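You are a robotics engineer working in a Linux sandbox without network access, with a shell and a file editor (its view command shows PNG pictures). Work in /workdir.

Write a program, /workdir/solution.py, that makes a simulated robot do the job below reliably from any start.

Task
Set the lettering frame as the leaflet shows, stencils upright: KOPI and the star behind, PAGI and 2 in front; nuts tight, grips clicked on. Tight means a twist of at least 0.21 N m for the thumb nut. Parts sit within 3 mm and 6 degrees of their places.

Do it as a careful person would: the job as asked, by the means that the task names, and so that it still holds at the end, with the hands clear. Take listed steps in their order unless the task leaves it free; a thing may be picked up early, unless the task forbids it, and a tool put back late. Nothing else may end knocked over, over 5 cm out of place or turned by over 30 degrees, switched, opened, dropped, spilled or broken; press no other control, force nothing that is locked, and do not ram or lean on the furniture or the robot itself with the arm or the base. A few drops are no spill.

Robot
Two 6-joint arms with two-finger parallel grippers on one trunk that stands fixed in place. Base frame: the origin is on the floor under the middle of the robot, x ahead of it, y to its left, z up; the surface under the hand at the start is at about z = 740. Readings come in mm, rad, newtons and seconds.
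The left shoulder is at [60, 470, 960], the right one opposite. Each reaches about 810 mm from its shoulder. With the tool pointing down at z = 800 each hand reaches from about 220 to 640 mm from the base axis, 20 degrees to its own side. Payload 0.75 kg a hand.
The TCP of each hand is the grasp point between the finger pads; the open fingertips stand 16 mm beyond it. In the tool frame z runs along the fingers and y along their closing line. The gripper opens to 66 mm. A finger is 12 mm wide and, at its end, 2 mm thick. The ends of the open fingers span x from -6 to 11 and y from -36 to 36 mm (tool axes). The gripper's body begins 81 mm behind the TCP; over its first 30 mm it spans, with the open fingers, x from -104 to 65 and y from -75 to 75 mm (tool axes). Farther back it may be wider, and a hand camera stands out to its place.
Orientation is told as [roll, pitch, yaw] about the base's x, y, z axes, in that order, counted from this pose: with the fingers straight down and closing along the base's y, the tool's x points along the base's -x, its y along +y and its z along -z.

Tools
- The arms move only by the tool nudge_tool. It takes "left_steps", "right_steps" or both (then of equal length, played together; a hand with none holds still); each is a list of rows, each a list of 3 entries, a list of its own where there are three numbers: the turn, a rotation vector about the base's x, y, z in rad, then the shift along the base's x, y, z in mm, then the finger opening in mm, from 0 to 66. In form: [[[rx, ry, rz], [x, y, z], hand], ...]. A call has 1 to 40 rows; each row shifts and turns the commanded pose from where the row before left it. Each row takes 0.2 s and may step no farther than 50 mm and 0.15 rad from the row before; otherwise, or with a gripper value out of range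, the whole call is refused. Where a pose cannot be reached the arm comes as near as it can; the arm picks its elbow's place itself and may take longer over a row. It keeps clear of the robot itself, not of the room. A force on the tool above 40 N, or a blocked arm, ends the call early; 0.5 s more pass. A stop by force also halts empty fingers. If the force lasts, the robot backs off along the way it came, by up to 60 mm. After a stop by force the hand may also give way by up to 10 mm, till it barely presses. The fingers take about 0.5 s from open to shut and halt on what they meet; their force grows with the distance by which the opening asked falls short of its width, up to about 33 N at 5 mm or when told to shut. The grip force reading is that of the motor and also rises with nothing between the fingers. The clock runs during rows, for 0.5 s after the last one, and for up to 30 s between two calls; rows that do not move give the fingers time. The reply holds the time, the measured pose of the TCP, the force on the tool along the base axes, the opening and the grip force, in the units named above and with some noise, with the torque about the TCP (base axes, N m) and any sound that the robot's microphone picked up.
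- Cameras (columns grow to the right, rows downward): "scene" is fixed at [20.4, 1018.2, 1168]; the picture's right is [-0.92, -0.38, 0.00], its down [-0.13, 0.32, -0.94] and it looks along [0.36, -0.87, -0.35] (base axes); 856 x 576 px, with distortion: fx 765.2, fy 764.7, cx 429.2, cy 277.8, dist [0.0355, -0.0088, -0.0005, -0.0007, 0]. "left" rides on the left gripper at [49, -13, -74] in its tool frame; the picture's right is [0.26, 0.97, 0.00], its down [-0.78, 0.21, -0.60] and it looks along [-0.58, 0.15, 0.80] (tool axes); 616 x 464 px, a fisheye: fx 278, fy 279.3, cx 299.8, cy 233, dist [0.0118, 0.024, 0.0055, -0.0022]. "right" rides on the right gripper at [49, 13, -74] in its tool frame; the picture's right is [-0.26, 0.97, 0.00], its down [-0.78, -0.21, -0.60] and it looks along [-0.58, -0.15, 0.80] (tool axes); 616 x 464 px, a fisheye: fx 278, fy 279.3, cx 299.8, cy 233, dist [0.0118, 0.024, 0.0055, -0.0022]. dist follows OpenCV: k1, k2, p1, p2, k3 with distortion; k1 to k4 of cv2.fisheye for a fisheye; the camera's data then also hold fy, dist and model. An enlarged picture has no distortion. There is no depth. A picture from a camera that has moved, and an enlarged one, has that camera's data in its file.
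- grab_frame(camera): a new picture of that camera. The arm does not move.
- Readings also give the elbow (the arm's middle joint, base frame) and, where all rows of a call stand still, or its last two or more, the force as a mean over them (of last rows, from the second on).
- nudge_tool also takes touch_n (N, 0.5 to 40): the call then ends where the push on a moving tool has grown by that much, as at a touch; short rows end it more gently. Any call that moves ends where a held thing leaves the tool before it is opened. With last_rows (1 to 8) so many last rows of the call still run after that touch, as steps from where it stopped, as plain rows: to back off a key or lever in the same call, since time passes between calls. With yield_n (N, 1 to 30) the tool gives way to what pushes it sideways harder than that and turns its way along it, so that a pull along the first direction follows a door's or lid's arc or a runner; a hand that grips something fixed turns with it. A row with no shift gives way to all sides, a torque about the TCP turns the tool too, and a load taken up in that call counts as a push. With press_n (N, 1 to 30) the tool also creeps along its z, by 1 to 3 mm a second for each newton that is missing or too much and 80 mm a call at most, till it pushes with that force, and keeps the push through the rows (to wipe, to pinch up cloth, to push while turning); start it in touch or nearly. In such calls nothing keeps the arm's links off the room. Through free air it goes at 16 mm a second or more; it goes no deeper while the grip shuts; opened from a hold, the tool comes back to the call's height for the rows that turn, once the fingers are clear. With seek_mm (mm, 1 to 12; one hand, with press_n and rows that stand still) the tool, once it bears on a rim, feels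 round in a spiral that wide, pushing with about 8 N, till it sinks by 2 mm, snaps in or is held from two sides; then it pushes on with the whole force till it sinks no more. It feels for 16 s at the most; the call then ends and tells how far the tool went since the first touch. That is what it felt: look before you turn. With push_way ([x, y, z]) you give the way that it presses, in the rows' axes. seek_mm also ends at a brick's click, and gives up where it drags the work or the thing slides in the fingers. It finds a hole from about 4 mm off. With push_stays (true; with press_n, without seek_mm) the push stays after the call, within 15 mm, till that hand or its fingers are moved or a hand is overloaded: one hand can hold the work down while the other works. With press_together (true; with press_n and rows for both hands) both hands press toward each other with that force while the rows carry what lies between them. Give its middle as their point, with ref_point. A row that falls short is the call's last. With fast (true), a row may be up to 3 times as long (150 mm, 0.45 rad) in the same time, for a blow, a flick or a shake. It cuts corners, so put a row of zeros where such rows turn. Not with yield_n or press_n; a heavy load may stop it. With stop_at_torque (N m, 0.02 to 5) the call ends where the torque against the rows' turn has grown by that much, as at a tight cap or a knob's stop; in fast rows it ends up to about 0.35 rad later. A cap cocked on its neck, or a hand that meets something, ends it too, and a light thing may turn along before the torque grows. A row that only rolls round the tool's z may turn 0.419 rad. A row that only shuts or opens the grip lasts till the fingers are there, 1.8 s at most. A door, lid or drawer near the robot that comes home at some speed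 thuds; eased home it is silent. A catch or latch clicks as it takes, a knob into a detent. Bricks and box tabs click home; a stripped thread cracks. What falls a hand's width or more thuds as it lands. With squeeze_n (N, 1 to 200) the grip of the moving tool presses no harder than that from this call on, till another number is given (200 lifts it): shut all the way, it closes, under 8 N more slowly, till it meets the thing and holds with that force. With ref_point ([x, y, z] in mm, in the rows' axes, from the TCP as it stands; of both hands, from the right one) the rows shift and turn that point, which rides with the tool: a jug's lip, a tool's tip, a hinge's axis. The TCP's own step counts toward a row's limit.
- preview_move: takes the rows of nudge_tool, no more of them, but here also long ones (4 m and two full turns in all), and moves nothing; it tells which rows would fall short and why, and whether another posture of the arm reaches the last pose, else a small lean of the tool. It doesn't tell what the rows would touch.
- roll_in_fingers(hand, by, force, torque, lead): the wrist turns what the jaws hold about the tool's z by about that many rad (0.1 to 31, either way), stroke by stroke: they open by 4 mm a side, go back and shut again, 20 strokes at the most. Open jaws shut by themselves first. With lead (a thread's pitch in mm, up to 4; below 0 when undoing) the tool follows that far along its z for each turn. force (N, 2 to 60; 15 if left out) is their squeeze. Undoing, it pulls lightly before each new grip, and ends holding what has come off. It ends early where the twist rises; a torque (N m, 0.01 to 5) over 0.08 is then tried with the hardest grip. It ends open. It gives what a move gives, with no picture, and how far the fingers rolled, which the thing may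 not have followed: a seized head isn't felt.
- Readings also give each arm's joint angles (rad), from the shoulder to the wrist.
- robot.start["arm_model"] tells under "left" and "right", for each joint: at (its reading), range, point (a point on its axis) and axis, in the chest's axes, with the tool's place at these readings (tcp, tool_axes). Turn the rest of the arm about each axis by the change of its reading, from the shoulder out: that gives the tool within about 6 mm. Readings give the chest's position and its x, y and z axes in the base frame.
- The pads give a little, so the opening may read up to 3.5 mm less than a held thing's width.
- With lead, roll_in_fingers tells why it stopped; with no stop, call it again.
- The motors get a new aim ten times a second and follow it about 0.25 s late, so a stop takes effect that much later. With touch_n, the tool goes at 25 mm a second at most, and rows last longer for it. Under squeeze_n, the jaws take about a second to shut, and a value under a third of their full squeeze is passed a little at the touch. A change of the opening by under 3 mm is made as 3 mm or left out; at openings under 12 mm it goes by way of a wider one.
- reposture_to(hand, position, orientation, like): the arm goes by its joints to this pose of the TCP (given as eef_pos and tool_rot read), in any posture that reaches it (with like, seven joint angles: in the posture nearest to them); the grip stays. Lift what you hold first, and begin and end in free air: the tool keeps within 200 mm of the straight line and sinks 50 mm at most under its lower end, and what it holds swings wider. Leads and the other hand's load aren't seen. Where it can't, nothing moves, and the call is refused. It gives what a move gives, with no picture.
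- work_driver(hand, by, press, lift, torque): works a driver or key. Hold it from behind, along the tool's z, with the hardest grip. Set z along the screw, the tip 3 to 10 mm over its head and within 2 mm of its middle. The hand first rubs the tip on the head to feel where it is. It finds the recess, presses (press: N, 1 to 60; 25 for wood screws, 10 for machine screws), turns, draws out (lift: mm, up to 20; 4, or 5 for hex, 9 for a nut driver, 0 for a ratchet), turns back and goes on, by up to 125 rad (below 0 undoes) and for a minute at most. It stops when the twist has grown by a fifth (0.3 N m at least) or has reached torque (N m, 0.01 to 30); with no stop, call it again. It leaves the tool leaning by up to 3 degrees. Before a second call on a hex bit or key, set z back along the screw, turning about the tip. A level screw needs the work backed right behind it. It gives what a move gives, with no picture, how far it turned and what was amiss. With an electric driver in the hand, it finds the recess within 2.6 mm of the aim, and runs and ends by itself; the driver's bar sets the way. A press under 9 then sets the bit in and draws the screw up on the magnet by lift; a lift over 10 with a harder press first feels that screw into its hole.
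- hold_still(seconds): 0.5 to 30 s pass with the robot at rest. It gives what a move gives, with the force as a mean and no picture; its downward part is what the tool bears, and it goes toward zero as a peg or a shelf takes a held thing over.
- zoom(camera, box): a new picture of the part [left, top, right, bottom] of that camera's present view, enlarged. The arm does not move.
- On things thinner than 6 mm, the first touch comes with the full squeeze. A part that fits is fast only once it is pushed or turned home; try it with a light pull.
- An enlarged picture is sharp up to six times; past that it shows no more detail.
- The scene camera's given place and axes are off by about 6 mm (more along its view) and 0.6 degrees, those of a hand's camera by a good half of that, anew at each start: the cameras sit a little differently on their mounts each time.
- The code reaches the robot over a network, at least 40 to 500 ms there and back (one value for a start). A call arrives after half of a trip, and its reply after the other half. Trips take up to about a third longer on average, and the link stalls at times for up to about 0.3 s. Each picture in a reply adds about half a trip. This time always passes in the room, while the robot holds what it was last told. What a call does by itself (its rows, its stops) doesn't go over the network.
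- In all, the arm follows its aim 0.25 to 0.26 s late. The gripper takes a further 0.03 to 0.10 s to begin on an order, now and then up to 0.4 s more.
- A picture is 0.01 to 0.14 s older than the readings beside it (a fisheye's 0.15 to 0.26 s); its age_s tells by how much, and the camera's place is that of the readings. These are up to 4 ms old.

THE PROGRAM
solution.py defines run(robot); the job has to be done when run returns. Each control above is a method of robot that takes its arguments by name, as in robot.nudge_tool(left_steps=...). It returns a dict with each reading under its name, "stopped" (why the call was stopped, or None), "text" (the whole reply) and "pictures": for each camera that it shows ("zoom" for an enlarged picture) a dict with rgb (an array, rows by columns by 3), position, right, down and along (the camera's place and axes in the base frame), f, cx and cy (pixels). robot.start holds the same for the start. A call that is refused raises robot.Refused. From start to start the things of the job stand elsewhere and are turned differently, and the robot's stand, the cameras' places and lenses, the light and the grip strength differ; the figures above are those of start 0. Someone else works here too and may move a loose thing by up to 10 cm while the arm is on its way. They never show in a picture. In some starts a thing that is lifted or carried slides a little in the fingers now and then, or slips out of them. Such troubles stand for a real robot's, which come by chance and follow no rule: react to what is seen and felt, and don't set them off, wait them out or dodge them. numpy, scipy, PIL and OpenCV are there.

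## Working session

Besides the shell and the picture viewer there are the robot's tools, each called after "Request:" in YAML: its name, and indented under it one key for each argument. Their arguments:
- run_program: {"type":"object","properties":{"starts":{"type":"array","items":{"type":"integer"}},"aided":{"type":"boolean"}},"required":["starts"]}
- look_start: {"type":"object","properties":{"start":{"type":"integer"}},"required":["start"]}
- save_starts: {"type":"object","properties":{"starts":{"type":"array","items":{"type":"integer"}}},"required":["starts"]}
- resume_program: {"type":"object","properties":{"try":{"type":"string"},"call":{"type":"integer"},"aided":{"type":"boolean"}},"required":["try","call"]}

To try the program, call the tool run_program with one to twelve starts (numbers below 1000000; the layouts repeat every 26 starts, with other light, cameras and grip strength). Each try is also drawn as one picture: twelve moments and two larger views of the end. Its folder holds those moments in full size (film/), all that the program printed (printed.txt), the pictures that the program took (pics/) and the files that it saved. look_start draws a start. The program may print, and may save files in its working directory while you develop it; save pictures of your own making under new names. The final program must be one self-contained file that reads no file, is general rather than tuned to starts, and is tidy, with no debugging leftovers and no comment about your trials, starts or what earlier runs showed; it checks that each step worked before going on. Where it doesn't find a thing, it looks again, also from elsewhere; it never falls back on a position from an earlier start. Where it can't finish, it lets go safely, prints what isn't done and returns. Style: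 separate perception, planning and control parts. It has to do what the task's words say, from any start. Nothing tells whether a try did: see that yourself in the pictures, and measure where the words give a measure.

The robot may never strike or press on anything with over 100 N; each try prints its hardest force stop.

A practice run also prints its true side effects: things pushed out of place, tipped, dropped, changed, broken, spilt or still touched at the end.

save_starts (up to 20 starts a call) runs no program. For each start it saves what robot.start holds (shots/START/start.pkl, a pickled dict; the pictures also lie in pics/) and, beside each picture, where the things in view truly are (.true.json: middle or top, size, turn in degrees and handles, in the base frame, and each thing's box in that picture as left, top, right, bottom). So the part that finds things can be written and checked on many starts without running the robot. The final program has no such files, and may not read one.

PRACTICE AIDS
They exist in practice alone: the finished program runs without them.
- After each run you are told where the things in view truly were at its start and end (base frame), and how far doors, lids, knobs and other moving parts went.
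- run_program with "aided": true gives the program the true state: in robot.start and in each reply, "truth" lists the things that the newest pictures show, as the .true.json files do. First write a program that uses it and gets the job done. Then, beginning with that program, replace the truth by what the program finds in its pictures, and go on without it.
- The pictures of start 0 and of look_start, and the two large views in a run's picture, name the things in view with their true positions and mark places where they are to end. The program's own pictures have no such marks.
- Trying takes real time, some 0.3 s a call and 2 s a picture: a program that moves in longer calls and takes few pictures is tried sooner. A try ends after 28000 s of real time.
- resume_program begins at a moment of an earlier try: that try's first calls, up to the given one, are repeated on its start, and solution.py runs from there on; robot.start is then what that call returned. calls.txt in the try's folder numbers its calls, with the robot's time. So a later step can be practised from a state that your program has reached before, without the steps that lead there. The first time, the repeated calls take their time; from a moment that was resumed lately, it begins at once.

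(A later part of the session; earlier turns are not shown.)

```bash
cd /workdir && cat src/d_find.py src/e_kinematics.py src/f_room.py
```

```text
# =====================================================================================
# Perception: finding things
# =====================================================================================

def level_grid(xs, ys, z, cell):
    """Points on a level; rows run along x, columns along y."""
    x, y = np.meshgrid(*(np.arange(first, last + 1e-6 * cell, cell) for first, last in (xs, ys)), indexing="ij")
    return np.dstack([x, y, np.full(x.shape, float(z))])


def seen_at(view, points, bodies=()):
    """How the picture looks at these points, and which of them it shows."""
    shown = view.visible(points.reshape(-1, 3), bodies).reshape(points.shape[:-1])
    return view.sample(view.looks, view.project(points)), shown


def detail(values, shown, reach):
    """The values less their local mean; zero where nothing is shown."""
    weight = shown.astype(np.float32)
    mean = cv2.GaussianBlur(values * weight[..., None], (0, 0), reach)
    return (values - mean / (cv2.GaussianBlur(weight, (0, 0), reach)[..., None] + 1e-3)) * weight[..., None]


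def best_places(scores, count, apart):
    """Indices of the highest peaks; the last two axes are places."""
    scores, found = scores.copy(), []
    for _ in range(count):
        index = np.unravel_index(scores.argmax(), scores.shape)
        found.append((scores[index], index))
        i, j = index[-2:]
        scores[..., max(i - apart, 0):i + apart + 1, max(j - apart, 0):j + apart + 1] = -np.inf
    return found


def flat_guesses(views, shape, level, xs, ys, yaws, count, contrast=0.5, cell=3.0):
    """Poses (x, y, yaw) at which a flat shape, seen from above on the board, best matches the pictures' hues."""
    grid = level_grid(xs, ys, level, cell)
    total, weight = np.zeros(grid.shape[:2] + (2,), np.float32), np.zeros(grid.shape[:2], np.float32)
    for view in views:
        looks, shown = seen_at(view, grid)
        total += np.clip(detail(looks[..., 1:], shown, 30 / cell), -contrast, contrast)
        weight += shown
    hues = total / np.maximum(weight, 1)[..., None]
    half = cell * np.ceil(shape.radius / cell + 3)
    patch = level_grid((-half, half), (-half, half), 0, cell)
    scores = []
    for yaw in yaws:
        eye = Z * 1e4
        paint = cast([Body(shape, flat_pose(0, 0, 0, yaw))], eye, unit(patch.reshape(-1, 3) - eye))[1]
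        model = LOOKS[np.where(paint == UNKNOWN, BOARD, paint), 1:].reshape(patch.shape[:2] + (2,))
        near = ndimage.binary_dilation((paint != UNKNOWN).reshape(patch.shape[:2]), iterations=int(15 / cell))
        model = np.clip(detail(model.astype(np.float32), near, 30 / cell), -0.5, 0.5)
        scores.append(sum(cv2.filter2D(hues[..., k], -1, model[..., k], borderType=cv2.BORDER_CONSTANT)
                          for k in range(2)) / (model ** 2).sum())
    return [np.r_[grid[i, j, :2], yaws[k]] for _, (k, i, j) in best_places(np.array(scores), count, int(30 / cell))]


def colour_cast(view, scene):
    """How the light and the camera shift the looks in this view, judged by the board."""
    points = apply(scene.bench.T, level_grid(BOARD_X, BOARD_Y, 0, 12)).reshape(-1, 3)
    looks, shown = seen_at(view, points, scene.bodies)
    weights = 1 / np.linalg.norm(points[shown] - view.at, axis=1) ** 2
    if shown.sum() < 20:
        return np.zeros(3)
    return np.quantile(looks[shown], 0.5, axis=0, weights=weights, method="inverted_cdf") - LOOKS[BOARD]


def ramp(values, low, high):
    return np.clip((values - low) / (high - low), 0, 1)


def closed(image, radius):
    """The image with its dark spots up to this radius filled in."""
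    disc = cv2.getStructuringElement(cv2.MORPH_ELLIPSE, (2 * int(radius) + 1,) * 2)
    return cv2.morphologyEx(image.astype(np.float32), cv2.MORPH_CLOSE, disc)


def telltale(shape, looks, shown, cell):
    """For looks on a level grid: how surely each shows the colour that marks this kind of part."""
    light, red_blue, red_green = np.moveaxis(looks, -1, 0)
    if shape is KNOB:
        return ramp(red_green, 0.42, 0.7)
    if shape is STENCIL:
        return ramp(-red_blue, 0.35, 0.6)
    around = closed(np.where(shown, light, 0), 26 / cell)
    return ramp(around - light, 0.15, 0.45) * ramp(np.abs(red_blue), 0.25, 0.12) * ramp(np.abs(red_green), 0.11, 0.05)


def hint_map(shape, views, scene, heights, cell=3.0):
    """Points just over the known surfaces, and how much the views tell of an unknown part at each."""
    grid = apply(scene.bench.T, level_grid((TABLE_EDGE - 25, BOARD_X[1] + 15), np.multiply(BOARD_Y, 1.04), 0, cell))
    ground = heights(grid.reshape(-1, 3)).reshape(grid.shape[:2])
    grid[..., 2] = np.maximum(ground + {STENCIL: 3.3, NUT: 10, KNOB: 14}[shape], BOARD_Z)
    total, weight = np.zeros(grid.shape[:2]), np.full(grid.shape[:2], 0.15)
    for view in views:
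        rays = unit(grid - view.at).reshape(-1, 3)
        depth, paint, owner = cast(scene.bodies + view.hand, view.at, rays)
        pixels = view.project(grid)
        explained = (paint == FINGER) | (paint == RED) | (paint == BLACK) | (paint == BLUE)
        shown = view.inside(pixels) & ~ndimage.binary_dilation(explained.reshape(grid.shape[:2]), iterations=2)
        worth = shown * (rays[:, 2] ** 2).reshape(shown.shape) * ramp(np.linalg.norm(grid - view.at, axis=-1), 520, 250)
        total += worth * telltale(shape, view.sample(view.looks, pixels) - colour_cast(view, scene), shown, cell)
        weight += worth
    return grid, total / weight


def axis_turns(rings, spins):
    """Rotations that tip z by each ring's angle toward so many headings, after each spin about z."""
    return [turn(Z * 2 * np.pi * k / count) @ turn(Y * tip * DEG) @ turn(Z * spin * DEG)
            for tip, count in rings for k in range(count) for spin in spins]


# The ways in which a part may lie, the usual ones first.
POSTURES = {
    STENCIL: [axis_turns([(0, 1)], range(0, 180, 15)),
              axis_turns([(20, 6), (180, 1)], range(0, 180, 22)) + axis_turns([(90, 16)], (0, 90))],
    NUT: [axis_turns([(0, 1), (180, 1)], (0, 15, 30)),
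          axis_turns([(22, 8), (50, 12), (130, 12), (158, 8)], (0, 22.5)) + axis_turns([(90, 16)], (0,))],
    KNOB: [axis_turns([(0, 1), (180, 1), (55, 12), (83, 16), (110, 12)], (0,))],
    PLATE: [axis_turns([(0, 1)], (0,))]}


def nearest_views(views, point, scene, count):
    """The views that show the surroundings of a point best; newer ones count for more."""
    ring = point + 16 * np.array([X, Y, -X, -Y, Z, 2 * X, 2 * Y, -2 * X, -2 * Y])
    worth = [view.visible(ring, scene.fixtures, 12).mean() ** 2 / norm(point - view.at) for view in views]
    order = np.argsort(worth)[::-1][:count]
    return [views[k] for k in order if worth[k] > 0.25 * worth[order[0]] and worth[k] > 0]


def lowest_gap(shape, T, heights):
    """How far a part at this pose floats over what is under it."""
    points = apply(T, PART_SKINS[shape])
    return float(np.sort(points[:, 2] - heights(points))[1])


def refit(body, views, scene, information, reaches=(7, 4, 2.5), behind=UNKNOWN):
    """Fits a body to the views; returns the fit's merit from 0 to 1."""
    outlines, _ = fit([(view, body) for view in views], [body], [body.T], information, scene.bodies, reaches,
                      limit=250, behind=behind)
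    body.outlines = outlines #DEV
    magnification = max(view.focal[0] / norm(view.at - apply(body.T, body.shape.middle)) for view in views)
    return merit_of(outlines, 1.8 if body.shape is PLATE else np.clip(0.47 * magnification, 0.9, 2.5))


def rim_centre(seed, views, cell=1.5):
    """The middle of the pale rim of a stencil near the seed, at the seed's level."""
    grid = level_grid((-66, 66), (-66, 66), 0, cell)
    ridges, weight = 0, 0.3
    for view in views:
        looks, shown = seen_at(view, seed + grid)
        pale = looks[..., 0] - np.abs(looks[..., 1] - np.median(looks[..., 1]) + 0.3)
        ridges, weight = ridges + shown * ramp(pale + closed(-pale, 5 / cell), 0.05, 0.3), weight + shown
    scores = 0
    for yaw in np.arange(0, 180, 10) * DEG:
        outside = (np.abs(grid[20:-20, 20:-20] @ turn(Z * yaw))[..., :2] - (23.75, 17.75)).max(-1)
        ring = (np.abs(outside) < 2.5).astype(np.float32)
        scores = np.maximum(scores, cv2.filter2D((ridges / weight).astype(np.float32), -1, ring / ring.sum()))
    scores *= np.linalg.norm(grid, axis=-1) < 32
    return seed + grid[np.unravel_index(scores.argmax(), scores.shape)]


def search_pose(shape, seed, views, scene, heights):
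    """The likeliest pose of a part near the seed, and its merit from 0 to 1."""
    shifts = level_grid((-10, 10), (-10, 10), 0, 2.5).reshape(-1, 3)
    levels = np.unique(np.quantile(heights(seed + shifts * shape.radius / 12), (0.25, 0.85), method="nearest").round())
    seeds = [rim_centre(np.r_[seed[:2], level + 16], views) if shape is STENCIL else seed for level in levels]
    best, merit = None, 0
    for group, rotations in enumerate(POSTURES[shape]):
        trials = []
        for rotation, (level, seed) in itertools.product(rotations, zip(levels, seeds)):
            body = Body(shape, pose((*seed[:2], level - (shape.corners @ rotation[2]).min()), rotation))
            outlines = [o for o in (Outline(view, body, scene.bodies, 50) for view in views) if len(o)]
            if outlines:
                scores = sum(edge_scores([o], o.view.project(apply(body.T, o.local) + shifts[:, None]), 3) * len(o)
                             for o in outlines) / (sum(map(len, outlines)) + 10)
                trials.append((scores.max(), moved(body.T, shifts[scores.argmax()])))
        for _, T in sorted(trials, key=lambda trial: -trial[0])[:12 if group or shape is KNOB else 4]:
            body = Body(shape, T)
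            worth = refit(body, views, scene, spread(6, 20 * DEG), (6, 5, 4, 2.5))
            worth -= min(0.05 * max(abs(lowest_gap(shape, body.T, heights)) - 1.5, 0), 0.25)
            if worth > merit:
                best, merit = body, worth
            if merit > 0.8:
                break
        if merit > 0.72:
            break
    return best, merit


def find_parts(shape, count, views, scene, heights, cell=3.0):
    """Adds to the scene up to so many parts of this shape that the views show and the scene lacks."""
    grid, hints = hint_map(shape, views, scene, heights, cell)
    hints = cv2.GaussianBlur(hints, (0, 0), (10 if shape is STENCIL else 7) / cell)
    found = []
    for _ in range(count + 6):
        seed = grid[np.unravel_index(hints.argmax(), hints.shape)]
        if len(found) == count or hints.max() < (0.03 if shape is STENCIL else 0.25):
            break
        near = nearest_views(views, seed, scene, 4)
        body, merit = search_pose(shape, seed, near, scene, heights)
        LOGF.append((shape,seed,hints.max(),merit,body,near)) #DEV
        hints[np.linalg.norm((grid - seed)[..., :2], axis=-1) < 16] = 0
        if merit > 0.55 and all(norm(body.at - part.at) > 0.8 * shape.radius for part in scene.parts):
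            found.append(body)
            scene.parts.append(body)
            hints[np.linalg.norm((grid - body.at)[..., :2], axis=-1) < 1.1 * shape.radius] = 0
    return found
LOGF=[] #DEV


def find_plate(views, scene, heights):
    """Adds the clamp plate to the scene if the views show it lying about flat, on the board or on the frame."""
    corners = apply(scene.bench.T, BENCH.solids[0].corners)
    xs, ys = np.c_[corners.min(0) - 60, corners.max(0) + 60][:2]
    shifts = level_grid((-12, 12), (-30, 30), 0, 2.0).reshape(-1, 3)
    best, most = [], 0.45
    for level in (13, PLATE_Z + 2, STUD_TOP + 3):
        for x, y, yaw in flat_guesses(views, PLATE, BOARD_Z + level + 4, xs, ys, np.arange(0, 180, 5) * DEG, 2, 0.08):
            plate = Body(PLATE, flat_pose(x, y, BOARD_Z + level, yaw))
            near = nearest_views(views, plate.at, scene, 5)
            for _ in range(2):
                outlines = [o for o in (Outline(view, plate, scene.bodies, 150) for view in near) if len(o)]
                if sum(map(len, outlines)) > 100:
                    scores = sum(edge_scores([o], o.view.project(apply(plate.T, o.local + shifts[:, None])), 3) * len(o)
                                 for o in outlines)
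                    plate.T = plate.T @ pose(shifts[scores.argmax()])
                    merit = refit(plate, near, scene, spread((8, 8, 4), 3 * DEG), (9, 6, 4, 2.5))
                    LOGF.append((PLATE,merit,copy.copy(plate))) #DEV
                    if merit > most and lowest_gap(PLATE, plate.T, heights) > -5:
                        best, most = [copy.copy(plate)], merit
        if best:
            break
    scene.parts += best
    return best


def floor_picture(body, views):
    """A stencil's floor as the views show it: 1 in the sign, 0 beside it; and how well each cell was seen."""
    points = apply(body.T, level_grid((18, -18), (13.5, -13.5), -5, -1.5))
    total, weight = 0, np.full(points.shape[:2], 1e-6)
    for view in views:
        shown = ndimage.binary_erosion(view.visible(points.reshape(-1, 3), [Body(STENCIL_WALLS, body.T)])
                                       .reshape(weight.shape), border_value=1)
        if shown.sum() > 60:
            red = view.sample(view.colour, view.project(points))[..., 0]
            bright = np.maximum(ndimage.maximum_filter(red * shown, 5), 0.6 * np.quantile(red[shown], 0.92))
            worth = shown * (150 / norm(view.at - body.at)) ** 4 * (unit(view.at - body.at) @ body.T[:3, 2]) ** 2
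            total, weight = total + worth * ramp(red / bright, 0.35, 0.85), weight + worth
    return total / weight, np.minimum(weight / 0.03, 1)


def sign_misfits(body, views):
    """How badly each of the signs fits a stencil, as its axes stand and turned half round."""
    picture, weight = floor_picture(body, views)
    nudges = list(itertools.product((-1, 0, 1), repeat=2))
    return np.array([[min((weight * (picture - np.roll(GLYPHS[sign][::way, ::way], nudge, (0, 1))) ** 2).sum()
                          for nudge in nudges) for way in (1, -1)] for sign in SIGNS])


def name_stencils(stencils, names, views, scene):
    """Gives each stencil one of the names, and turns its axes so that x points to the top of its sign."""
    misfits = np.array([sign_misfits(s, nearest_views(views, s.at, scene, 4)) for s in stencils])
    misfits = misfits[:, [SIGNS.index(name) for name in names]]
    for row, column in zip(*linear_sum_assignment(misfits.min(2))):
        stencil = stencils[row]
        stencil.name = names[column]
        if abs(yaw_of(stencil.T)) > np.pi / 2 if stencil.name in "IO" else misfits[row, column].argmin():
            stencil.T = stencil.T @ flat_pose(0, 0, 0, np.pi)


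# =====================================================================================
# Planning: kinematics
# =====================================================================================

TOOL_DOWN = np.diag([-1.0, 1.0, -1.0])


def tool_axes(yaw, tilt=0.0, lean=0.0):
    """Fingers down and closing along heading(yaw + 90 deg), then tilted about the closing line.

    A positive tilt swings the fingertips toward heading(yaw) and lowers the camera's side;
    lean then swings them sideways, toward heading(yaw + 90 deg).
    """
    return turn(Z * yaw) @ turn(X * lean) @ turn(-Y * tilt) @ TOOL_DOWN


def tool_angles(T):
    """Yaw, tilt and lean of a tool's pose."""
    yaw, lean, tilt = Rotation.from_matrix(T[:3, :3] @ TOOL_DOWN).as_euler("ZXY")
    return np.array([yaw, -tilt, lean])


class Kinematics:
    """One arm's chain: waist, shoulder, elbow and a roll-pitch-roll wrist."""

    def __init__(self, model, chest):
        used = [i for i, (low, high) in enumerate(model["range"]) if high > low]
        self.used = used
        self.rest = np.array(model["at"])[used]
        self.limits = np.array(model["range"])[used]
        self.points = np.array(model["point"])[used] + chest
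        self.axes = unit(np.array(model["axis"])[used])
        u, _, v = np.linalg.svd(np.array(model["tool_axes"]).T)
        self.rest_tool = pose(np.array(model["tcp"]) + chest, u @ v)
        self.shoulder, elbow, wrist = self.points[1], self.points[2], self.points[4]
        self.upper, self.fore = norm(elbow - self.shoulder), norm(wrist - elbow)
        self.wrist_in_tool = apply(inverse(self.rest_tool), wrist)
        rise = np.arccos((elbow - self.shoulder)[2] / self.upper)
        self.shoulder_zero = rise - self.rest[1]
        self.elbow_zero = np.arccos((wrist - elbow)[2] / self.fore) - rise - self.rest[2]
        self.waist_zero = np.arctan2(*(wrist - self.shoulder)[1::-1]) - self.axes[0, 2] * self.rest[0]

    def forward(self, q):
        """The tool's pose, and the Jacobian of its shift and turn."""
        T, axes, points = np.eye(4), [], []
        for axis, point, angle in zip(self.axes, self.points, np.asarray(q) - self.rest):
            axes.append(T[:3, :3] @ axis)
            points.append(apply(T, point))
            T = T @ swung(np.eye(4), point, axis * angle)
        T = T @ self.rest_tool
        return T, np.c_[np.cross(axes, T[:3, 3] - np.array(points)), axes].T

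    def wrist(self, T):
        """From the shoulder to the wrist, for one tool pose or an array of them."""
        return T[..., :3, :3] @ self.wrist_in_tool + T[..., :3, 3] - self.shoulder

    def azimuth(self, T):
        offset = self.wrist(T)
        return np.arctan2(offset[..., 1], offset[..., 0])

    def spare_reach(self, T, errors):
        """How much farther out, level, the wrist could go from this pose, given the joints' errors."""
        x, y, z = np.moveaxis(self.wrist(T), -1, 0)
        lowest = self.limits[1, 1] + errors[1] + self.shoulder_zero
        bend = self.limits[2, 0] + errors[2] + self.elbow_zero
        longest = norm((self.upper + self.fore * np.cos(bend), self.fore * np.sin(bend)))
        drop = self.upper * np.cos(lowest) - z
        farthest = np.where(drop > -self.fore * np.cos(lowest + bend),
                            self.upper * np.sin(lowest) + np.sqrt(np.maximum(self.fore ** 2 - drop ** 2, 0)),
                            np.sqrt(np.maximum(longest ** 2 - z ** 2, 0)))
        return farthest - np.hypot(x, y)

    def solve(self, T):
        """Joint angles, elbow up and wrist bent down, for a pose within reach (or an array of poses)."""
        offset, azimuth = self.wrist(T), self.azimuth(T)
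        span = np.linalg.norm(offset, axis=-1)
        bend = np.arccos(np.clip((span ** 2 - self.upper ** 2 - self.fore ** 2) / (2 * self.upper * self.fore), -1, 1))
        rise = (np.arccos(offset[..., 2] / span)
                - np.arctan2(self.fore * np.sin(bend), self.upper + self.fore * np.cos(bend)))
        cos, sin, slope = np.cos(azimuth)[..., None], np.sin(azimuth)[..., None], (rise + bend)[..., None]
        # The tool's axes, as seen from the forearm.
        outward, across = cos * T[..., 0, :3] + sin * T[..., 1, :3], cos * T[..., 1, :3] - sin * T[..., 0, :3]
        along = np.sin(slope) * outward + np.cos(slope) * T[..., 2, :3]
        under = np.cos(slope) * outward - np.sin(slope) * T[..., 2, :3]
        hand = np.sign(self.axes[0, 2])
        return np.stack([hand * wrap(azimuth - self.waist_zero), rise - self.shoulder_zero, bend - self.elbow_zero,
                         hand * np.arctan2(across[..., 2], under[..., 2]), np.arccos(np.clip(along[..., 2], -1, 1)),
                         hand * np.arctan2(along[..., 1], -along[..., 0])], -1)

    def spare_turn(self, T):
        """The least room that the wrist's joints have left, its stretched pose counting as a limit."""
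        twist, pitch, roll = np.moveaxis(self.solve(T)[..., 3:], -1, 0)
        return np.minimum.reduce([1.75 - np.abs(twist), self.limits[4, 1] - pitch, pitch - 0.2,
                                  self.limits[5, 1] - np.abs(roll)])


# =====================================================================================
# Planning: free room and routes
# =====================================================================================

MARGINS = (1, 2, 4, 6, 9, 12)
MAP_CORNER, MAP_SIZE = np.array([100.0, -700.0]), (850, 1500)


def skin(solids, spacing):
    """Points strewn over the faces of solids."""
    points = []
    for solid in solids:
        for a, b, c in solid.corners[ConvexHull(solid.corners).simplices]:
            count = int(max(norm(a - b), norm(b - c), norm(c - a)) / spacing) + 1
            points += [(a * i + b * j + c * (count - i - j)) / count
                       for i in range(count + 1) for j in range(count + 1 - i)]
    points = np.array(points)
    return points[np.unique(np.round(points / (0.7 * spacing)), axis=0, return_index=True)[1]]


TIP_SKIN = np.r_[skin(FINGERTIPS[1].solids, 4), FINGERTIPS[1].corners]
ROOT_SKIN = np.r_[skin(FINGER_ROOTS[1].solids, 12), FINGER_ROOTS[1].corners]
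BLOCK_SKIN = np.vstack([skin(HAND_BLOCKS, 14)] + [block.corners for block in HAND_BLOCKS])
PART_SKINS = {shape: np.r_[skin(shape.solids, 6), shape.corners] for shape in (STENCIL, PLATE, NUT, KNOB)}


def hand_skin(opening):
    """Points on the fingertips, and on the rest of the hand."""
    tips, roots = (np.vstack([(points + Y * opening / 2) * (1, s, 1) for s in (1, -1)])
                   for points in (TIP_SKIN, ROOT_SKIN))
    return tips, np.r_[roots, BLOCK_SKIN]


def map_cells(points):
    cells = (points[..., :2] - MAP_CORNER + 0.5).astype(np.int32)
    return np.clip(cells[..., 0], 0, MAP_SIZE[0] - 1), np.clip(cells[..., 1], 0, MAP_SIZE[1] - 1)


def raise_map(heights, body):
    """Enters a body's upper surface in a height map of 1 mm cells."""
    for solid in body.shape.solids:
        rows, columns = map_cells(apply(body.T, solid.corners))
        x, y = np.ogrid[rows.min():rows.max() + 1, columns.min():columns.max() + 1]
        top, bottom = np.full((x.size, y.size), np.inf, np.float32), np.float32(-np.inf)
        for a, b, c, d in (solid.planes @ inverse(body.T)):
            level = -(a * (x + MAP_CORNER[0]) + b * (y + MAP_CORNER[1]) + d).astype(np.float32)
            if c > -1e-4:
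                top = np.minimum(top, level / np.float32(max(c, 1e-4)))
            else:
                bottom = np.maximum(bottom, level / np.float32(c))
        heights[x, y] = np.maximum(heights[x, y], np.where(top > np.maximum(bottom, 600), top, 0))


def height_map(bodies):
    heights = np.full(MAP_SIZE, TABLE_Z, np.float32)
    for body in bodies:
        raise_map(heights, body)
    return heights


class Room:
    """Height maps of the scene, widened by each of the margins."""

    def __init__(self, scene):
        self.heights = height_map(scene.bodies + scene.kept_free)
        self.widened = [cv2.dilate(self.heights, cv2.getStructuringElement(cv2.MORPH_ELLIPSE, (2 * m + 1,) * 2))
                        for m in MARGINS]

    def depth(self, points, level):
        """How far the points (or each set of them) reach under the map of this level of margin."""
        return (self.widened[level][map_cells(points)] - points[..., 2]).max(-1)

    def margins(self, tools, opening):
        """For each tool: its fingertips' side room (0 if none; the hand needs more), and the room under them."""
        tips, rest = (np.float32(points) @ np.float32(tools[:, :3, :3]).swapaxes(1, 2) + np.float32(tools[:, None, :3, 3])
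                      for points in hand_skin(opening))
        side, free = np.zeros(len(tools)), np.arange(len(tools))
        for level in range(len(MARGINS) - 2):
            free = free[self.depth(tips[free], level) < 0.5]
            free = free[self.depth(rest[free], level + 2) < -MARGINS[level + 1]]
            side[free] = MARGINS[level]
        return side, -self.depth(tips, 0)

    def rise(self, tool, points, headroom):
        """How far a tool has to go up to give its points this headroom and the widest margin."""
        return max(self.depth(apply(tool, points), -1) + headroom, 0)

    def free_spots(self, radius, count):
        """So many spots on the board, spread out, that have this much room around them."""
        room = cv2.distanceTransform((np.abs(self.heights - BOARD_Z) < 1).astype(np.uint8), cv2.DIST_L2, 5)
        spots = []
        while len(spots) < count and room.max() > radius:
            row, column = np.unravel_index(np.minimum(room, radius + 25).argmax(), room.shape)
            spots.append(np.r_[MAP_CORNER + (row, column), BOARD_Z, room[row, column] - radius])
            cv2.circle(room, (int(column), int(row)), 45, 0, -1)
        return np.array(spots).reshape(-1, 4)


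class Reach:
    """What one arm can reach, by its calibration."""

    def __init__(self, calibration, side):
        self.side, self.chain = side, calibration.chains[side]
        self.to_arm = inverse(calibration.foot(side))
        stretched = self.chain.forward(np.array([0.6, 1.0, 0.7, 0, 1, 0]))[1]
        self.errors = calibration.joint_errors(side, stretched)

    def spare(self, tool):
        return self.chain.spare_reach(self.to_arm @ tool, self.errors)

    def strain(self, tool, least=4.0):
        """0 for an easy pose, more toward the arm's limits, infinite beyond them; also for arrays of poses."""
        spare, wrist = self.spare(tool), self.chain.spare_turn(self.to_arm @ tool)
        return np.where((spare < least) | (spare > 380) | (wrist < 0.08), np.inf,
                        np.maximum(1 - spare / 45, 0) + np.maximum(1 - wrist / 0.4, 0))


def route(chain, room, start, end, points, headroom=14):
    """Poses from start to end that keep the tool's points over everything on the way."""
    first, last = tool_angles(start), tool_angles(end)
    for angles, T in ((first, start), (last, end)):
        angles[0] = chain.azimuth(T) + wrap(angles[0] - chain.azimuth(T))
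    wrists = [apply(T, chain.wrist_in_tool) for T in (start, end)]
    poses = []
    for share in np.linspace(0, 1, int(max(norm(wrists[1] - wrists[0]) / 15, norm(last - first) / 0.08)) + 2):
        axes = tool_axes(*(first + share * (last - first)))
        position = wrists[0] + share * (wrists[1] - wrists[0]) - axes @ chain.wrist_in_tool
        poses.append(pose((*position[:2], start[2, 3] + share * (end[2, 3] - start[2, 3])), axes))
    heights = np.array([T[2, 3] + room.rise(T, points, headroom) for T in poses])
    steps = np.abs(np.subtract.outer(*[np.arange(len(poses))] * 2))
    for T, height in zip(poses, (heights - 10 * np.maximum(steps - 1, 0)).max(1)):
        T[2, 3] = height
    return poses + [end]


def lookout(reach, room, mount, point, distance, direction, yaw=None):
    """A pose from which the hand's camera sees the point beside the fingers, looking about this way."""
    ray = unit(mount[:3, :3] @ (0, -0.4, 1))
    azimuth = np.arctan2(*(point - reach.chain.shoulder)[1::-1])
    points = np.vstack(hand_skin(66))
    best, least = None, np.inf
    for heading_angle, tilt in itertools.product(azimuth + np.arange(-90, 91, 15) * DEG, np.arange(-30, 46, 7.5) * DEG):
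        axes = tool_axes(heading_angle, tilt)
        tool = pose(point - axes @ (mount[:3, 3] + ray * distance), axes)
        cost = 3 * norm(axes @ ray - unit(direction)) + 0.3 * abs(wrap(heading_angle - (azimuth if yaw is None else yaw)))
        if cost < least:
            cost += reach.strain(tool, 15)
        if cost < least and not room.rise(tool, points, 15):
            best, least = tool, cost
    return best
```

```bash
cd /workdir && cat src/g_plan.py src/h_arm.py src/i_work.py
```

```text
# =====================================================================================
# Planning: grips and transfers
# =====================================================================================

PAD = np.array([3.4, 0, 11.0])       # the point of the pads that a grip is centred on
PAD_CELLS = np.array([(x, 0, z) for x in np.arange(-0.6, 8, 2) for z in np.arange(1, 16, 2)])
FINGER_ROOM = 8.0                    # the opening beyond a part's width that a plan makes sure of
HOP_COST = 3.0
NUT_HOLD, NUT_OPENING = 2.7, 39.0    # where over its middle a nut is held, and the opening between two strokes


class Handling:
    """The ways to hold one kind of part, and the ways to put it down for a new grip."""

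    def __init__(self, faces, spins, rests, widest_tilt=180, lever_cost=0.01, care=1):
        """Each face: the tool's yaw, the width, the face's half length and span of z, and where to hold it.

        Care tells how much more an upright tool counts where the part is fitted.
        """
        rows, self.care = [], care
        for yaw, width, half, (low, high), alongs, heights in faces:
            for tilt, along, z in itertools.product(np.arange(-widest_tilt, widest_tilt, 7.5) * DEG, alongs, heights):
                axes, direction = tool_axes(yaw * DEG, tilt), heading(yaw * DEG)
                grip = pose(direction * along + Z * z - axes @ PAD, axes)
                pad = apply(grip, PAD_CELLS)
                area = 4 * np.sum((np.abs(pad @ direction) < half) & (pad[:, 2] > low) & (pad[:, 2] < high))
                if area > 35:
                    rows.append((grip, width, max(90 - area, 0) / 40 + lever_cost * abs(along)))
        self.grips, self.widths, self.costs = (np.array(column) for column in zip(*rows))
        self.spins = np.array([flat_pose(0, 0, 0, 2 * np.pi * k / spins) for k in range(spins)])
        self.rests = [(turn(Z * 2 * np.pi * k / count) @ rotation, cost)
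                      for rotation, count, cost in rests for k in range(count)]


HANDLING = {
    STENCIL: Handling([(yaw, 40, 26, (-6, 8), (0, 10, -10, 19, -19), (-4.5, 0, 3.5, 6)) for yaw in (0, 180)]
                      + [(yaw, 52, 20, (-6, 8), (0, 12, -12), (-4.5, 0, 3.5, 6)) for yaw in (90, 270)], 1,
                      [(np.eye(3), 16, 0), (turn(X * 90 * DEG), 8, 1), (turn(X * -90 * DEG), 8, 1)]),
    PLATE: Handling([(yaw, 33, 100, (-5, 5), (0, 20, -20, 40, -40), (1.5,)) for yaw in (90, 270)], 2, [], 53, 0.03),
    NUT: Handling([(0, 27.5, 5.7, (-2.6, 8), (0,), (NUT_HOLD,))], 8,
                  [(np.eye(3), 3, 0), (turn(Y * 90 * DEG), 12, 1)]
                  + [(turn(Y * tip * DEG), 12, tip / 40) for tip in (10, 20)]),
    KNOB: Handling([(0, 27.5, 6, (3, 16), (0,), (9,))], 24,
                   [(np.eye(3), 1, 0), (turn(Y * 83 * DEG), 12, 1), (turn(Y * np.pi), 1, 1)], care=6)}


def centred(grip, planned):
    """The grip once the closing fingers have centred the part and squared it to the pads, as in the plan."""
    pad = apply(grip, PAD)
    grip = swung(grip, pad, np.cross(grip[:3, 1], planned[:3, 1]))
    return moved(grip, planned[:3, 1] * ((planned[:3, 3] - pad) @ planned[:3, 1]))


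class Hop:
    """One pick and place: the arm, the grip and the tool's two poses; last if it ends at the goal."""

    def __init__(self, side, grip, width, pick, place, last, cost):
        self.side, self.grip, self.width, self.pick, self.place = side, grip, width, pick, place
        self.last, self.cost = last, cost


class Planner:
    """Finds how a part gets to a goal: in one grip, or by way of the board with a new grip or the other arm."""

    def __init__(self, part, room, reaches):
        self.part, self.room, self.reaches, self.handling = part, room, reaches, HANDLING[part.shape]

    def tools(self, T):
        """The tool's poses, by spin and grip, on a part at this pose."""
        if self.part.shape is KNOB and abs(T[2, 2]) < 0.95:
            T = T @ flat_pose(0, 0, 0, np.arctan2(T[2, 1], T[2, 0]))
        return (T @ self.handling.spins)[:, None] @ self.handling.grips

    @staticmethod
    def posture_costs(tools):
        """Upright tools are best; a camera that is tipped down sees less."""
        tilt, lean = np.arccos(np.clip(-tools[..., 2, 2], -1, 1)), np.arcsin(np.minimum(np.abs(tools[..., 2, 1]), 1))
        cost = (0.9 + 0.4 * (tools[..., 2, 0] < 0)) * (tilt / (45 * DEG)) ** 2 + 1.5 * (lean / (20 * DEG)) ** 2
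        return np.where((tilt > 56 * DEG) | (lean > 24 * DEG), np.inf, cost)

    def room_costs(self, tools, widths):
        costs = np.zeros(len(tools))
        for width in np.unique(widths):
            side, under = self.room.margins(tools[widths == width], width + FINGER_ROOM)
            costs[widths == width] = (np.where(side > 0, np.interp(side, (1, 2, 4, 6), (1.5, 0.8, 0.25, 0)), np.inf)
                                      + 0.1 * np.maximum(4 - under, 0))
        return costs

    def costs(self, T, turns=(0,), rough=False, care=1):
        """What each tool on a part at this pose costs, by arm, spin and grip.

        The hand must also be able to turn the part about the vertical by each of the turns.
        A rough cost takes no account of what stands nearby.
        """
        tools = self.tools(T)
        posture = self.posture_costs(tools)
        spin, grip = np.nonzero(np.isfinite(posture))
        worst = np.zeros((len(self.reaches), len(grip)))
        for angle in turns:
            turned = swung(np.eye(4), T[:3, 3], Z * angle) @ tools[spin, grip]
            cost = np.array([reach.strain(turned) for reach in self.reaches])
            if not rough:
                open_to = np.isfinite(cost + worst).any(0)
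                cost[:, open_to] += self.room_costs(turned[open_to], self.handling.widths[grip[open_to]])
            worst = np.maximum(worst, cost)
        costs = np.full((len(self.reaches),) + posture.shape, np.inf)
        costs[:, spin, grip] = worst + care * posture[spin, grip]
        return costs

    def stops(self, goal):
        """Poses on the board at which the part may be put down, with their costs."""
        shape, found = self.part.shape, []
        for x, y, z, spare in self.room.free_spots(shape.radius + 6, 60):
            way = norm((x, y) - self.part.at[:2]) + norm((x, y) - goal[:2, 3])
            found.append((way / 700 + max(25 - spare, 0) / 40, x, y, z))
        upright = self.part.T[2, 2] > (0.5 if shape is STENCIL else -0.4)
        rests = [(R, cost) for R, cost in self.handling.rests if not (upright and shape is STENCIL and cost)]
        return [(pose((x, y, z - (shape.corners @ R[2]).min()), R), cost + extra)
                for cost, x, y, z in sorted(found)[:22] for R, extra in rests]

    def plan(self, goals, turns=(0,), shun=()):
        """The first hop toward the cheapest of the goals, which are pairs of pose and cost; None if there is none.

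        Grips like those of the hops to shun cost more.
        """
        handling = self.handling
        picks = self.costs(self.part.T)
        for hop in shun:
            alike = np.abs(self.tools(self.part.T)[..., :3, :3] - hop.pick[:3, :3]).max((-1, -2)) < 0.25
            picks[HANDS.index(hop.side)] += 1.5 * alike
        start = picks.min(1) + handling.costs + HOP_COST
        places = [T for T, _ in goals]
        tables = [self.costs(T, turns, care=handling.care) + cost for T, cost in goals]
        ends = np.array([table.min(1) for table in tables])
        checked = set(range(len(goals)))
        if (start + ends).min() > HOP_COST + 2.5:
            stops = self.stops(goals[0][0])
            places += [T for T, _ in stops]
            ends = np.concatenate([ends] + [self.costs(T, rough=True).min(1)[None] + cost / 2 for T, cost in stops])
        while True:
            # What is left to pay once the part lies at each place; nothing at a goal.
            left = np.where(np.arange(len(places)) < len(goals), 0, np.inf)
            for _ in range(3):
                onward = (ends + left[:, None, None]).min(0) + handling.costs + HOP_COST
                left[len(goals):] = (ends[len(goals):] + onward).min((1, 2), initial=np.inf)
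            path, held = [], start
            while not path or path[-1][0] >= len(goals):
                total = held + ends + left[:, None, None]
                if not np.isfinite(total.min()) or len(path) > 4:
                    return None
                path.append((*np.unravel_index(total.argmin(), total.shape), total.min()))
                held = ends[path[-1][0]] + handling.costs + HOP_COST
            unchecked = {step[0] for step in path} - checked
            if not unchecked:
                break
            for index in unchecked:
                ends[index] = self.costs(places[index]).min(1) + stops[index - len(goals)][1] / 2
            checked |= unchecked
        index, arm, grip, cost = path[0]
        table = tables[index] if index < len(goals) else self.costs(places[index])
        return Hop(HANDS[arm], handling.grips[grip], handling.widths[grip],
                   self.tools(self.part.T)[picks[arm, :, grip].argmin(), grip],
                   self.tools(places[index])[table[arm, :, grip].argmin(), grip], index < len(goals), cost)


class Swing:
    """How a hand turns a nut on its stud: with this tilt, from the first yaw clockwise through the span."""

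    def __init__(self, side, tilt, first, span, cost):
        self.side, self.tilt, self.first, self.span, self.cost = side, tilt, first, span, cost

    def tool(self, middle, angle):
        """The tool on a nut with this middle, so far into the stroke."""
        axes = tool_axes(self.first - angle, self.tilt)
        return pose(middle + Z * NUT_HOLD - axes @ PAD, axes)


def plan_swing(middle, reaches, room=None):
    """The best swing for a nut with this middle; None if no hand can turn it by one flat."""
    best, step = None, FLAT / 6
    for reach, tilt in itertools.product(reaches, np.arange(-40, 56, 5) * DEG):
        swing = Swing(reach.side, tilt, 0, 0, 0)
        tools = np.array([swing.tool(middle, k * step) for k in range(48)])
        costs = reach.strain(tools, 6) + Planner.posture_costs(tools)
        if room and np.isfinite(costs).any():
            costs[room.margins(tools, NUT_OPENING)[0] < 2] = np.inf
        for flats in (1, 2, 3, 4):
            windows = np.array([np.roll(costs, -k) for k in range(6 * flats + 1)])
            total = windows.max(0) + 0.1 * windows.mean(0) + 2 / flats
            if total.min() < (best.cost if best else np.inf):
                best = Swing(reach.side, tilt, -total.argmin() * step, flats * FLAT, total.min())
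    return best


def axis_shift(before, after, centre):
    """How far a nut's axis lies from this centre, by the tool's poses before and after a stroke.

    The axis is the one point that the stroke has left in its place; it also lies midway between the pads.
    """
    step, across = after @ inverse(before), before[:2, 1]
    slopes = np.r_[(np.eye(3) - step[:3, :3])[:2, :2], [across], 1.2 * np.eye(2)]
    misses = np.r_[(apply(step, centre) - centre)[:2], across @ (before[:3, 3] - centre)[:2], 0, 0]
    return np.linalg.lstsq(slopes, misses, rcond=None)[0]


# =====================================================================================
# Control: the arms
# =====================================================================================

OPEN = 66.0
JOINT_STIFFNESS = np.array([75, 265, 235, 58, 125, 9]) * 1e3      # N mm / rad
JOINT_JITTER = np.array([2, 3.5, 5.5, 2.4, 4.5, 3.2]) * 1e-3


class Link:
    """The calls to the robot, and its newest readings."""

    def __init__(self, robot):
        self.robot, self.readings = robot, robot.start

    def call(self, name, **arguments):
        self.readings = getattr(self.robot, name)(**arguments)
        return self.readings

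    def pose(self, side):
        angles = Rotation.from_euler("xyz", self.readings[side + "_tool_rot"])
        return pose(self.readings[side + "_eef_pos"], angles.as_matrix() @ TOOL_DOWN)

    def picture(self, side):
        return self.robot.grab_frame(camera=side)["pictures"][side]

    def zoom(self, side, pixels):
        """An enlarged picture of the square around these pixels."""
        low, high = pixels.min(0), pixels.max(0)
        half = np.clip((high - low).max() / 2, 50, 200)
        middle = np.clip((low + high) / 2, half, np.array([615, 463]) - half)
        corners = np.r_[middle - half, middle + half].astype(int).tolist()
        return self.robot.zoom(camera=side, box=corners)["pictures"]["zoom"]


class Lag:
    """Learns how far the tool's reading trails its aim.

    The parts are an offset between the aim and the robot's own command (6), each joint's friction against
    its last turn (6) and the sag under the weight of the arm and of the hand (7).
    """

    def __init__(self, chain, reading):
        self.chain, self.way = chain, np.zeros(6)
        self.state = np.r_[0, 0, -7, turn_vector(TOOL_DOWN.T @ reading[:3, :3]),
                           np.array([2.2, 16.4, 6.5, 2.8, 3.9, 3, 3, 16, -22, 2, 0, 14, 2.7]) * 1e-3]
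        self.covariance = np.diag(np.r_[3, 3, 4, np.array([10, 10, 5, 1, 4, 2, 1, 1.5, 1, 5, 5, 6, 3, 2, 4, 2]) * 1e-3] ** 2)

    def slopes(self, q):
        tool, jacobian = self.chain.forward(q)
        wrist = (carried_over(tool[:3, :3] @ self.chain.wrist_in_tool) @ jacobian)[2] / 500
        upper = np.eye(6)[1] * np.sin(q[1] + self.chain.shoulder_zero)
        joints = np.c_[np.diag(self.way), np.diag(wrist)[:, 1:3], upper, np.diag(jacobian[2] / 200 - 2.5 * wrist)[:, 1:5]]
        return np.c_[block_diag(np.eye(3), tool[:3, :3]), jacobian @ joints], jacobian

    def expect(self, q, step=0):
        """The lag at these joint angles, reached by this step."""
        self.way = np.clip(self.way + step / 0.004, -1, 1)
        return self.slopes(q)[0] @ self.state

    def forget(self, shift, angle):
        self.covariance[:6, :6] += np.linalg.inv(spread(shift, angle))

    def learn(self, q, lag):
        self.forget(0.15, 0.0005)
        slopes, jacobian = self.slopes(q)
        noise = jacobian * JOINT_JITTER ** 2 @ jacobian.T + np.linalg.inv(spread(0.2, 0.0005))
        surprise = lag - slopes @ self.state
        if surprise @ np.linalg.solve(slopes @ self.covariance @ slopes.T + noise, surprise) > 45:
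            say('  SURPRISE',surprise*[1,1,1,57,57,57]) #DEV
            self.forget(norm(surprise[:3]) + 0.1, norm(surprise[3:]) + 0.001)
        gain = self.covariance @ slopes.T @ np.linalg.inv(slopes @ self.covariance @ slopes.T + noise)
        self.state += gain @ surprise
        self.covariance -= gain @ slopes @ self.covariance


def paced(poses, shift, angle):
    """Poses along a path, evenly spaced and no farther apart than this, easing in and out."""
    steps = [gap(b, a) for a, b in zip(poses, poses[1:])]
    marks = np.r_[0, np.cumsum([max(norm(s[:3]) / shift, norm(s[3:]) / angle, 1e-6) for s in steps])]
    count = int(marks[-1]) + 1
    weights = np.r_[0.5, np.ones(count - 1), 0.5] if count > 2 else np.ones(count)
    spaced = []
    for mark in np.cumsum(weights) / weights.sum() * marks[-1]:
        k = min(np.searchsorted(marks, mark), len(steps)) - 1
        spaced.append(moved(poses[k], steps[k] * min((mark - marks[k]) / (marks[k + 1] - marks[k]), 1)))
    return spaced


class Arm:
    """Moves one hand to true poses; its joints are soft, so it aims past them by what it trails."""

    def __init__(self, link, calibration, side):
        self.link, self.calibration, self.side = link, calibration, side
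        self.chain, self.aim, self.asked = calibration.chains[side], link.pose(side), OPEN
        self.lag = Lag(self.chain, self.aim)
        self.load, self.grip, self.width = None, None, 0    # the part held, the tool's pose in its axes, its width

    @property
    def reading(self):
        return self.link.pose(self.side)

    @property
    def joints(self):
        return self.chain.solve(self.reading)

    @property
    def tool(self):
        return self.calibration.tool(self.side, self.reading)

    @property
    def opening(self):
        return self.link.readings[self.side + "_opening"]

    @property
    def force(self):
        return np.array(self.link.readings[self.side + "_contact_force"])

    @property
    def moment(self):
        return np.array(self.link.readings[self.side + "_moment"])

    def yielding(self, point):
        """The tool's step for each newton that pushes it down at this point."""
        jacobian = self.chain.forward(self.joints)[1]
        return -jacobian @ ((carried_over(point - self.tool[:3, 3]) @ jacobian)[2] / JOINT_STIFFNESS)

    def resting_twist(self):
        """The torque about the vertical once the arm has come to rest."""
        return np.mean([self.link.call("hold_still", seconds=0.5)[self.side + "_moment"][2] for _ in range(2)])

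    def send(self, aims, openings, **options):
        """Plays the aims as rows; returns why the robot stopped early, or None."""
        rows = []
        for aim, opening in zip(aims, openings):
            step = gap(aim, self.aim)
            count = int(max(norm(step[:3]) / 49, norm(step[3:]) / 0.148)) + 1
            rows += [[(step[3:] / count).tolist(), (step[:3] / count).tolist(), float(opening)]] * count
            self.aim, self.asked = aim, opening
        for first in range(0, len(rows), 40):
            stopped = self.link.call("nudge_tool", **{self.side + "_steps": rows[first:first + 40]}, **options)["stopped"]
            ALOG.append(dict(side=self.side,aim=self.aim,reading=self.reading,way=self.lag.way.copy(),state=self.lag.state.copy(),force=self.force,moment=self.moment,opening=self.opening,stopped=stopped,t=self.link.readings['time'],n=len(rows),load=self.load is not None,learn=False)) #DEV
            if stopped:
                say('  stopped:',stopped[:200]) #DEV
                self.lose_aim()
                return stopped
        return None

    def lose_aim(self):
        """After the robot has changed its command by itself."""
        self.aim = moved(self.reading, self.lag.expect(self.joints))
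        self.lag.forget(8, 0.03)

    def aims(self, tools):
        """What to command so that the tool goes through these poses."""
        aims, before = [], self.joints
        for tool in tools:
            reading = self.calibration.reading(self.side, tool)
            q = self.chain.solve(reading)
            aims.append(moved(reading, self.lag.expect(q, q - before)))
            before = q
        return aims

    def follow(self, tools, opening=None, speed=40, free=True, **options):
        """Goes through the poses; free tells that the hand will touch nothing."""
        aims = self.aims(paced([self.tool] + list(tools), speed, min(speed / 250, 0.14)))
        stopped = self.send(aims, [self.asked if opening is None else opening] * len(aims), **options)
        miss = gap(self.tool, tools[-1])
        if not stopped and (norm(miss[3:]) > 12 * DEG or free and norm(miss[:3]) > 25):
            say('  FELL SHORT',miss*[1,1,1,57,57,57]) #DEV
            self.lose_aim()
            return "fell short"
        if free and not stopped:
            self.lag.learn(self.joints, gap(self.aim, self.reading))
            ALOG[-1]['learn']=True;ALOG[-1]['err']=gap(self.tool,tools[-1]) #DEV
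        return stopped

    def settle(self, tool, side=1.0, height=2.0, angle=1.0 * DEG, tries=8):
        """Goes to a pose close by and corrects itself till it is this near; returns why it was stopped, or None."""
        for attempt in range(tries):
            miss = gap(self.tool, tool)
            if max(norm(miss[:2]) / side, abs(miss[2]) / height, norm(miss[3:]) / angle) < 1 + 0.1 * attempt:
                break
            stopped = self.follow([tool], speed=12)
            if stopped:
                return stopped
        return None

    def fingers(self, opening, **options):
        return self.send([self.aim], [opening], **options)
ALOG=[] #DEV


# =====================================================================================
# Control: looking
# =====================================================================================

class Trouble(Exception):
    """A step did not work."""


ROWS = {ROW_X: "KOPI*", -ROW_X: "PAGI2"}
STOCK = {STENCIL: list("".join(ROWS.values()) + "R7"), PLATE: ["plate"], KNOB: ["grip"] * 2, NUT: ["nut"] * 4}
# What each hand looks at in a survey, in the bench's axes: the frame from so far and this way, then the bench.
FRAME_LOOKS = {"left": [((0, 0), 230, (0.5, -0.3, -1)), ((-30, 60), 170, (0.8, -0.8, -1))],
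               "right": [((-40, -60), 250, (0.4, 0.5, -1)), ((-50, -120), 170, (0.8, 0.8, -1))]}
BENCH_LOOKS = {"left": [(-170, -20), (-170, 130), (-170, 290), (-10, 320)],
               "right": [(-170, -110), (-150, -270), (-150, -390), (-30, -330), (80, -270), (80, -390)]}


class Observer:
    """The robot's two hands at the bench, moving about to keep the scene up to date."""

    def __init__(self, robot):
        self.link, start = Link(robot), robot.start
        chains = {side: Kinematics(start["arm_model"][side], np.array(start["chest position"])) for side in HANDS}
        mounts = {side: inverse(self.link.pose(side)) @ View(start["pictures"][side]).told for side in HANDS}
        self.calibration, self.scene = Calibration(chains, mounts), Scene()
        self.sight = Sight(self.calibration, self.scene)
        self.arms = {side: Arm(self.link, self.calibration, side) for side in HANDS}
        self.last_seen = {}      # by name: where a part that is missing from the scene should be looked for

    def reach(self, arm):
        return Reach(self.calibration, arm.side)

    def ground(self):
        """A function that gives the height of what loose parts may lie on."""
        with self.scene.without(*self.scene.loose):
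            heights = height_map(self.scene.bodies)
        heights = cv2.morphologyEx(heights, cv2.MORPH_OPEN, np.ones((3, 3)))
        top = BOARD_Z + (FRAME_TOP if not self.scene.fitted else PLATE_Z + 5)
        return lambda points: np.minimum(heights[map_cells(points)], top)

    def travel(self, arm, tool, opening=None, headroom=14):
        """Takes a hand, and what it holds, to a pose over everything on the way; the other hand makes room."""
        for other in self.arms.values():
            if other is not arm:
                self.park(other)
        self.glide(arm, tool, opening, headroom)

    def glide(self, arm, tool, opening, headroom):
        points = np.vstack(hand_skin(max(arm.asked, arm.opening, opening or 0)))
        if arm.load:
            points = np.r_[points, apply(inverse(arm.grip), PART_SKINS[arm.load.shape])]
        if arm.follow(route(arm.chain, Room(self.scene), arm.tool, tool, points, headroom), opening):
            raise Trouble("the hand was stopped on its way")

    def park(self, arm):
        home = self.calibration.stance @ pose((300, arm.chain.shoulder[1] * 0.9, 960), tool_axes(0))
        if norm(arm.tool[:3, 3] - home[:3, 3]) > 40:
            self.glide(arm, home, OPEN, 40)

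    def picture(self, arm):
        """A new view from a hand's camera, placed against the bench."""
        view = self.sight.view(self.link.picture(arm.side), arm.side, arm.opening, arm.load, arm.grip)
        if not arm.load and arm.opening > 45:
            self.sight.fit_mount(view)
        if arm.side in self.sight.calibrated:
            self.sight.localise(view)
        else:
            self.sight.find_frame(view)
        logview(self,view) #DEV
        return view

    def close_up(self, arm, view, points):
        """An enlarged view of these points, from where a view was just taken."""
        return self.sight.enlarged(self.link.zoom(arm.side, view.project(points)), view)

    def look(self, arm, point, distance, direction=-Z, yaw=None, headroom=14):
        """A list with a view of a point; empty if this hand can't get one."""
        mount = self.calibration.mount(arm.side)
        tool = lookout(self.reach(arm), Room(self.scene), mount, point, distance, direction, yaw)
        if tool is None:
            return []
        self.travel(arm, tool, OPEN, headroom)
        return [self.picture(arm)]

    def calibrate(self):
        """Finds the frame with each hand."""
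        start = self.link.robot.start
        for side in HANDS:
            view = self.sight.view(start["pictures"][side], side, self.arms[side].opening)
            self.sight.fit_mount(view)
            if side == "left" and not self.sight.find_frame(view):
                raise Trouble("the frame was not found")
        self.scene.kept_free = [Body(STAND, self.calibration.stance), Body(SURROUNDS, self.scene.bench.T)]

    def survey(self, shift=(0, 0)):
        """Looks over the whole bench."""
        views, bench = [], self.scene.bench.T
        for side, arm in self.arms.items():
            for place, distance, direction in FRAME_LOOKS[side]:
                views += self.look(arm, apply(bench, (*np.add(place, shift), 8)), distance, direction, None, 50)
            for place in BENCH_LOOKS[side]:
                views += self.look(arm, apply(bench, (*np.add(place, shift), 8)), 200, -Z, 0, 50)
        self.scene.kept_free[0].T = self.calibration.stance
        for view in views:
            self.sight.localise(view, learn=False)
        self.take_stock(views)

    def refit(self, part, views, firm=True):
        """Fits a part to new views; True if they show it there. If firm, its height and tilt are trusted."""
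        probe = Body(part.shape, part.T)
        tilt = 0.7 * DEG if firm and abs(part.T[2, 2]) > 0.995 else 4 * DEG
        with self.scene.without(part):
            merit = refit(probe, views, self.scene, spread((2.5, 2.5, 0.7 if firm else 2.5), (tilt, tilt, 5 * DEG)))
        part.merit=merit #DEV
        if merit > 0.5:
            part.T = probe.T
        return merit > 0.5

    def lose(self, part):
        self.last_seen[part.name] = part.at
        self.scene.fitted.pop(part, None)
        if part in self.scene.parts:
            self.scene.parts.remove(part)

    def missing(self, shape):
        names = list(STOCK[shape])
        for part in self.scene.parts + [arm.load for arm in self.arms.values() if arm.load]:
            if part.name in names:
                names.remove(part.name)
        return names

    def take_stock(self, views):
        """Drops the loose parts that the views show to be gone, and adds those that the scene lacks."""
        scene = self.scene
        for part in scene.loose:
            near = [view for view in nearest_views(views, part.at, scene, 3) if norm(view.at - part.at) < 280]
            if sum(len(Outline(view, part, scene.bodies)) for view in near) > 25 and not self.refit(part, near):
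                say('  gone',part.name,part.at,round(part.merit,2)) #DEV
                self.lose(part)
        ground = self.ground()
        for shape in STOCK:
            names = self.missing(shape)
            if not names:
                continue
            found = (find_plate(views, scene, ground) if shape is PLATE
                     else find_parts(shape, len(names), views, scene, ground))
            if shape is STENCIL and found:
                name_stencils(found, names, views, scene)
            for part in found:
                part.name = part.name or names[0]
            say('  found',[(p.name,p.at.round().astype(int).tolist(),int(tilt_of(p.T)/DEG)) for p in found],'of',names) #DEV

    def find(self, name):
        """The loose parts of this name; where the scene has none, the hands look for them."""
        def known():
            return [part for part in self.scene.loose if part.name == name]

        if not known() and name in self.last_seen:
            views, centre = [], self.last_seen[name] * (1, 1, 0) + Z * (BOARD_Z + 8)
            for offset in (0 * X, -70 * X + 50 * Y, -70 * X - 50 * Y, 60 * X - 60 * Y, 60 * X + 60 * Y):
                for arm in sorted(self.arms.values(), key=lambda arm: norm(arm.chain.shoulder - centre - offset)):
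                    seen = self.look(arm, centre + offset, 190, -Z, None, 30)
                    if seen:
                        views += seen
                        break
                if len(views) > 1:
                    self.take_stock(views)
                if known():
                    break
        for shift in ((0, 0), (45, 45)):
            if not known():
                self.survey(shift)
        return known()
```

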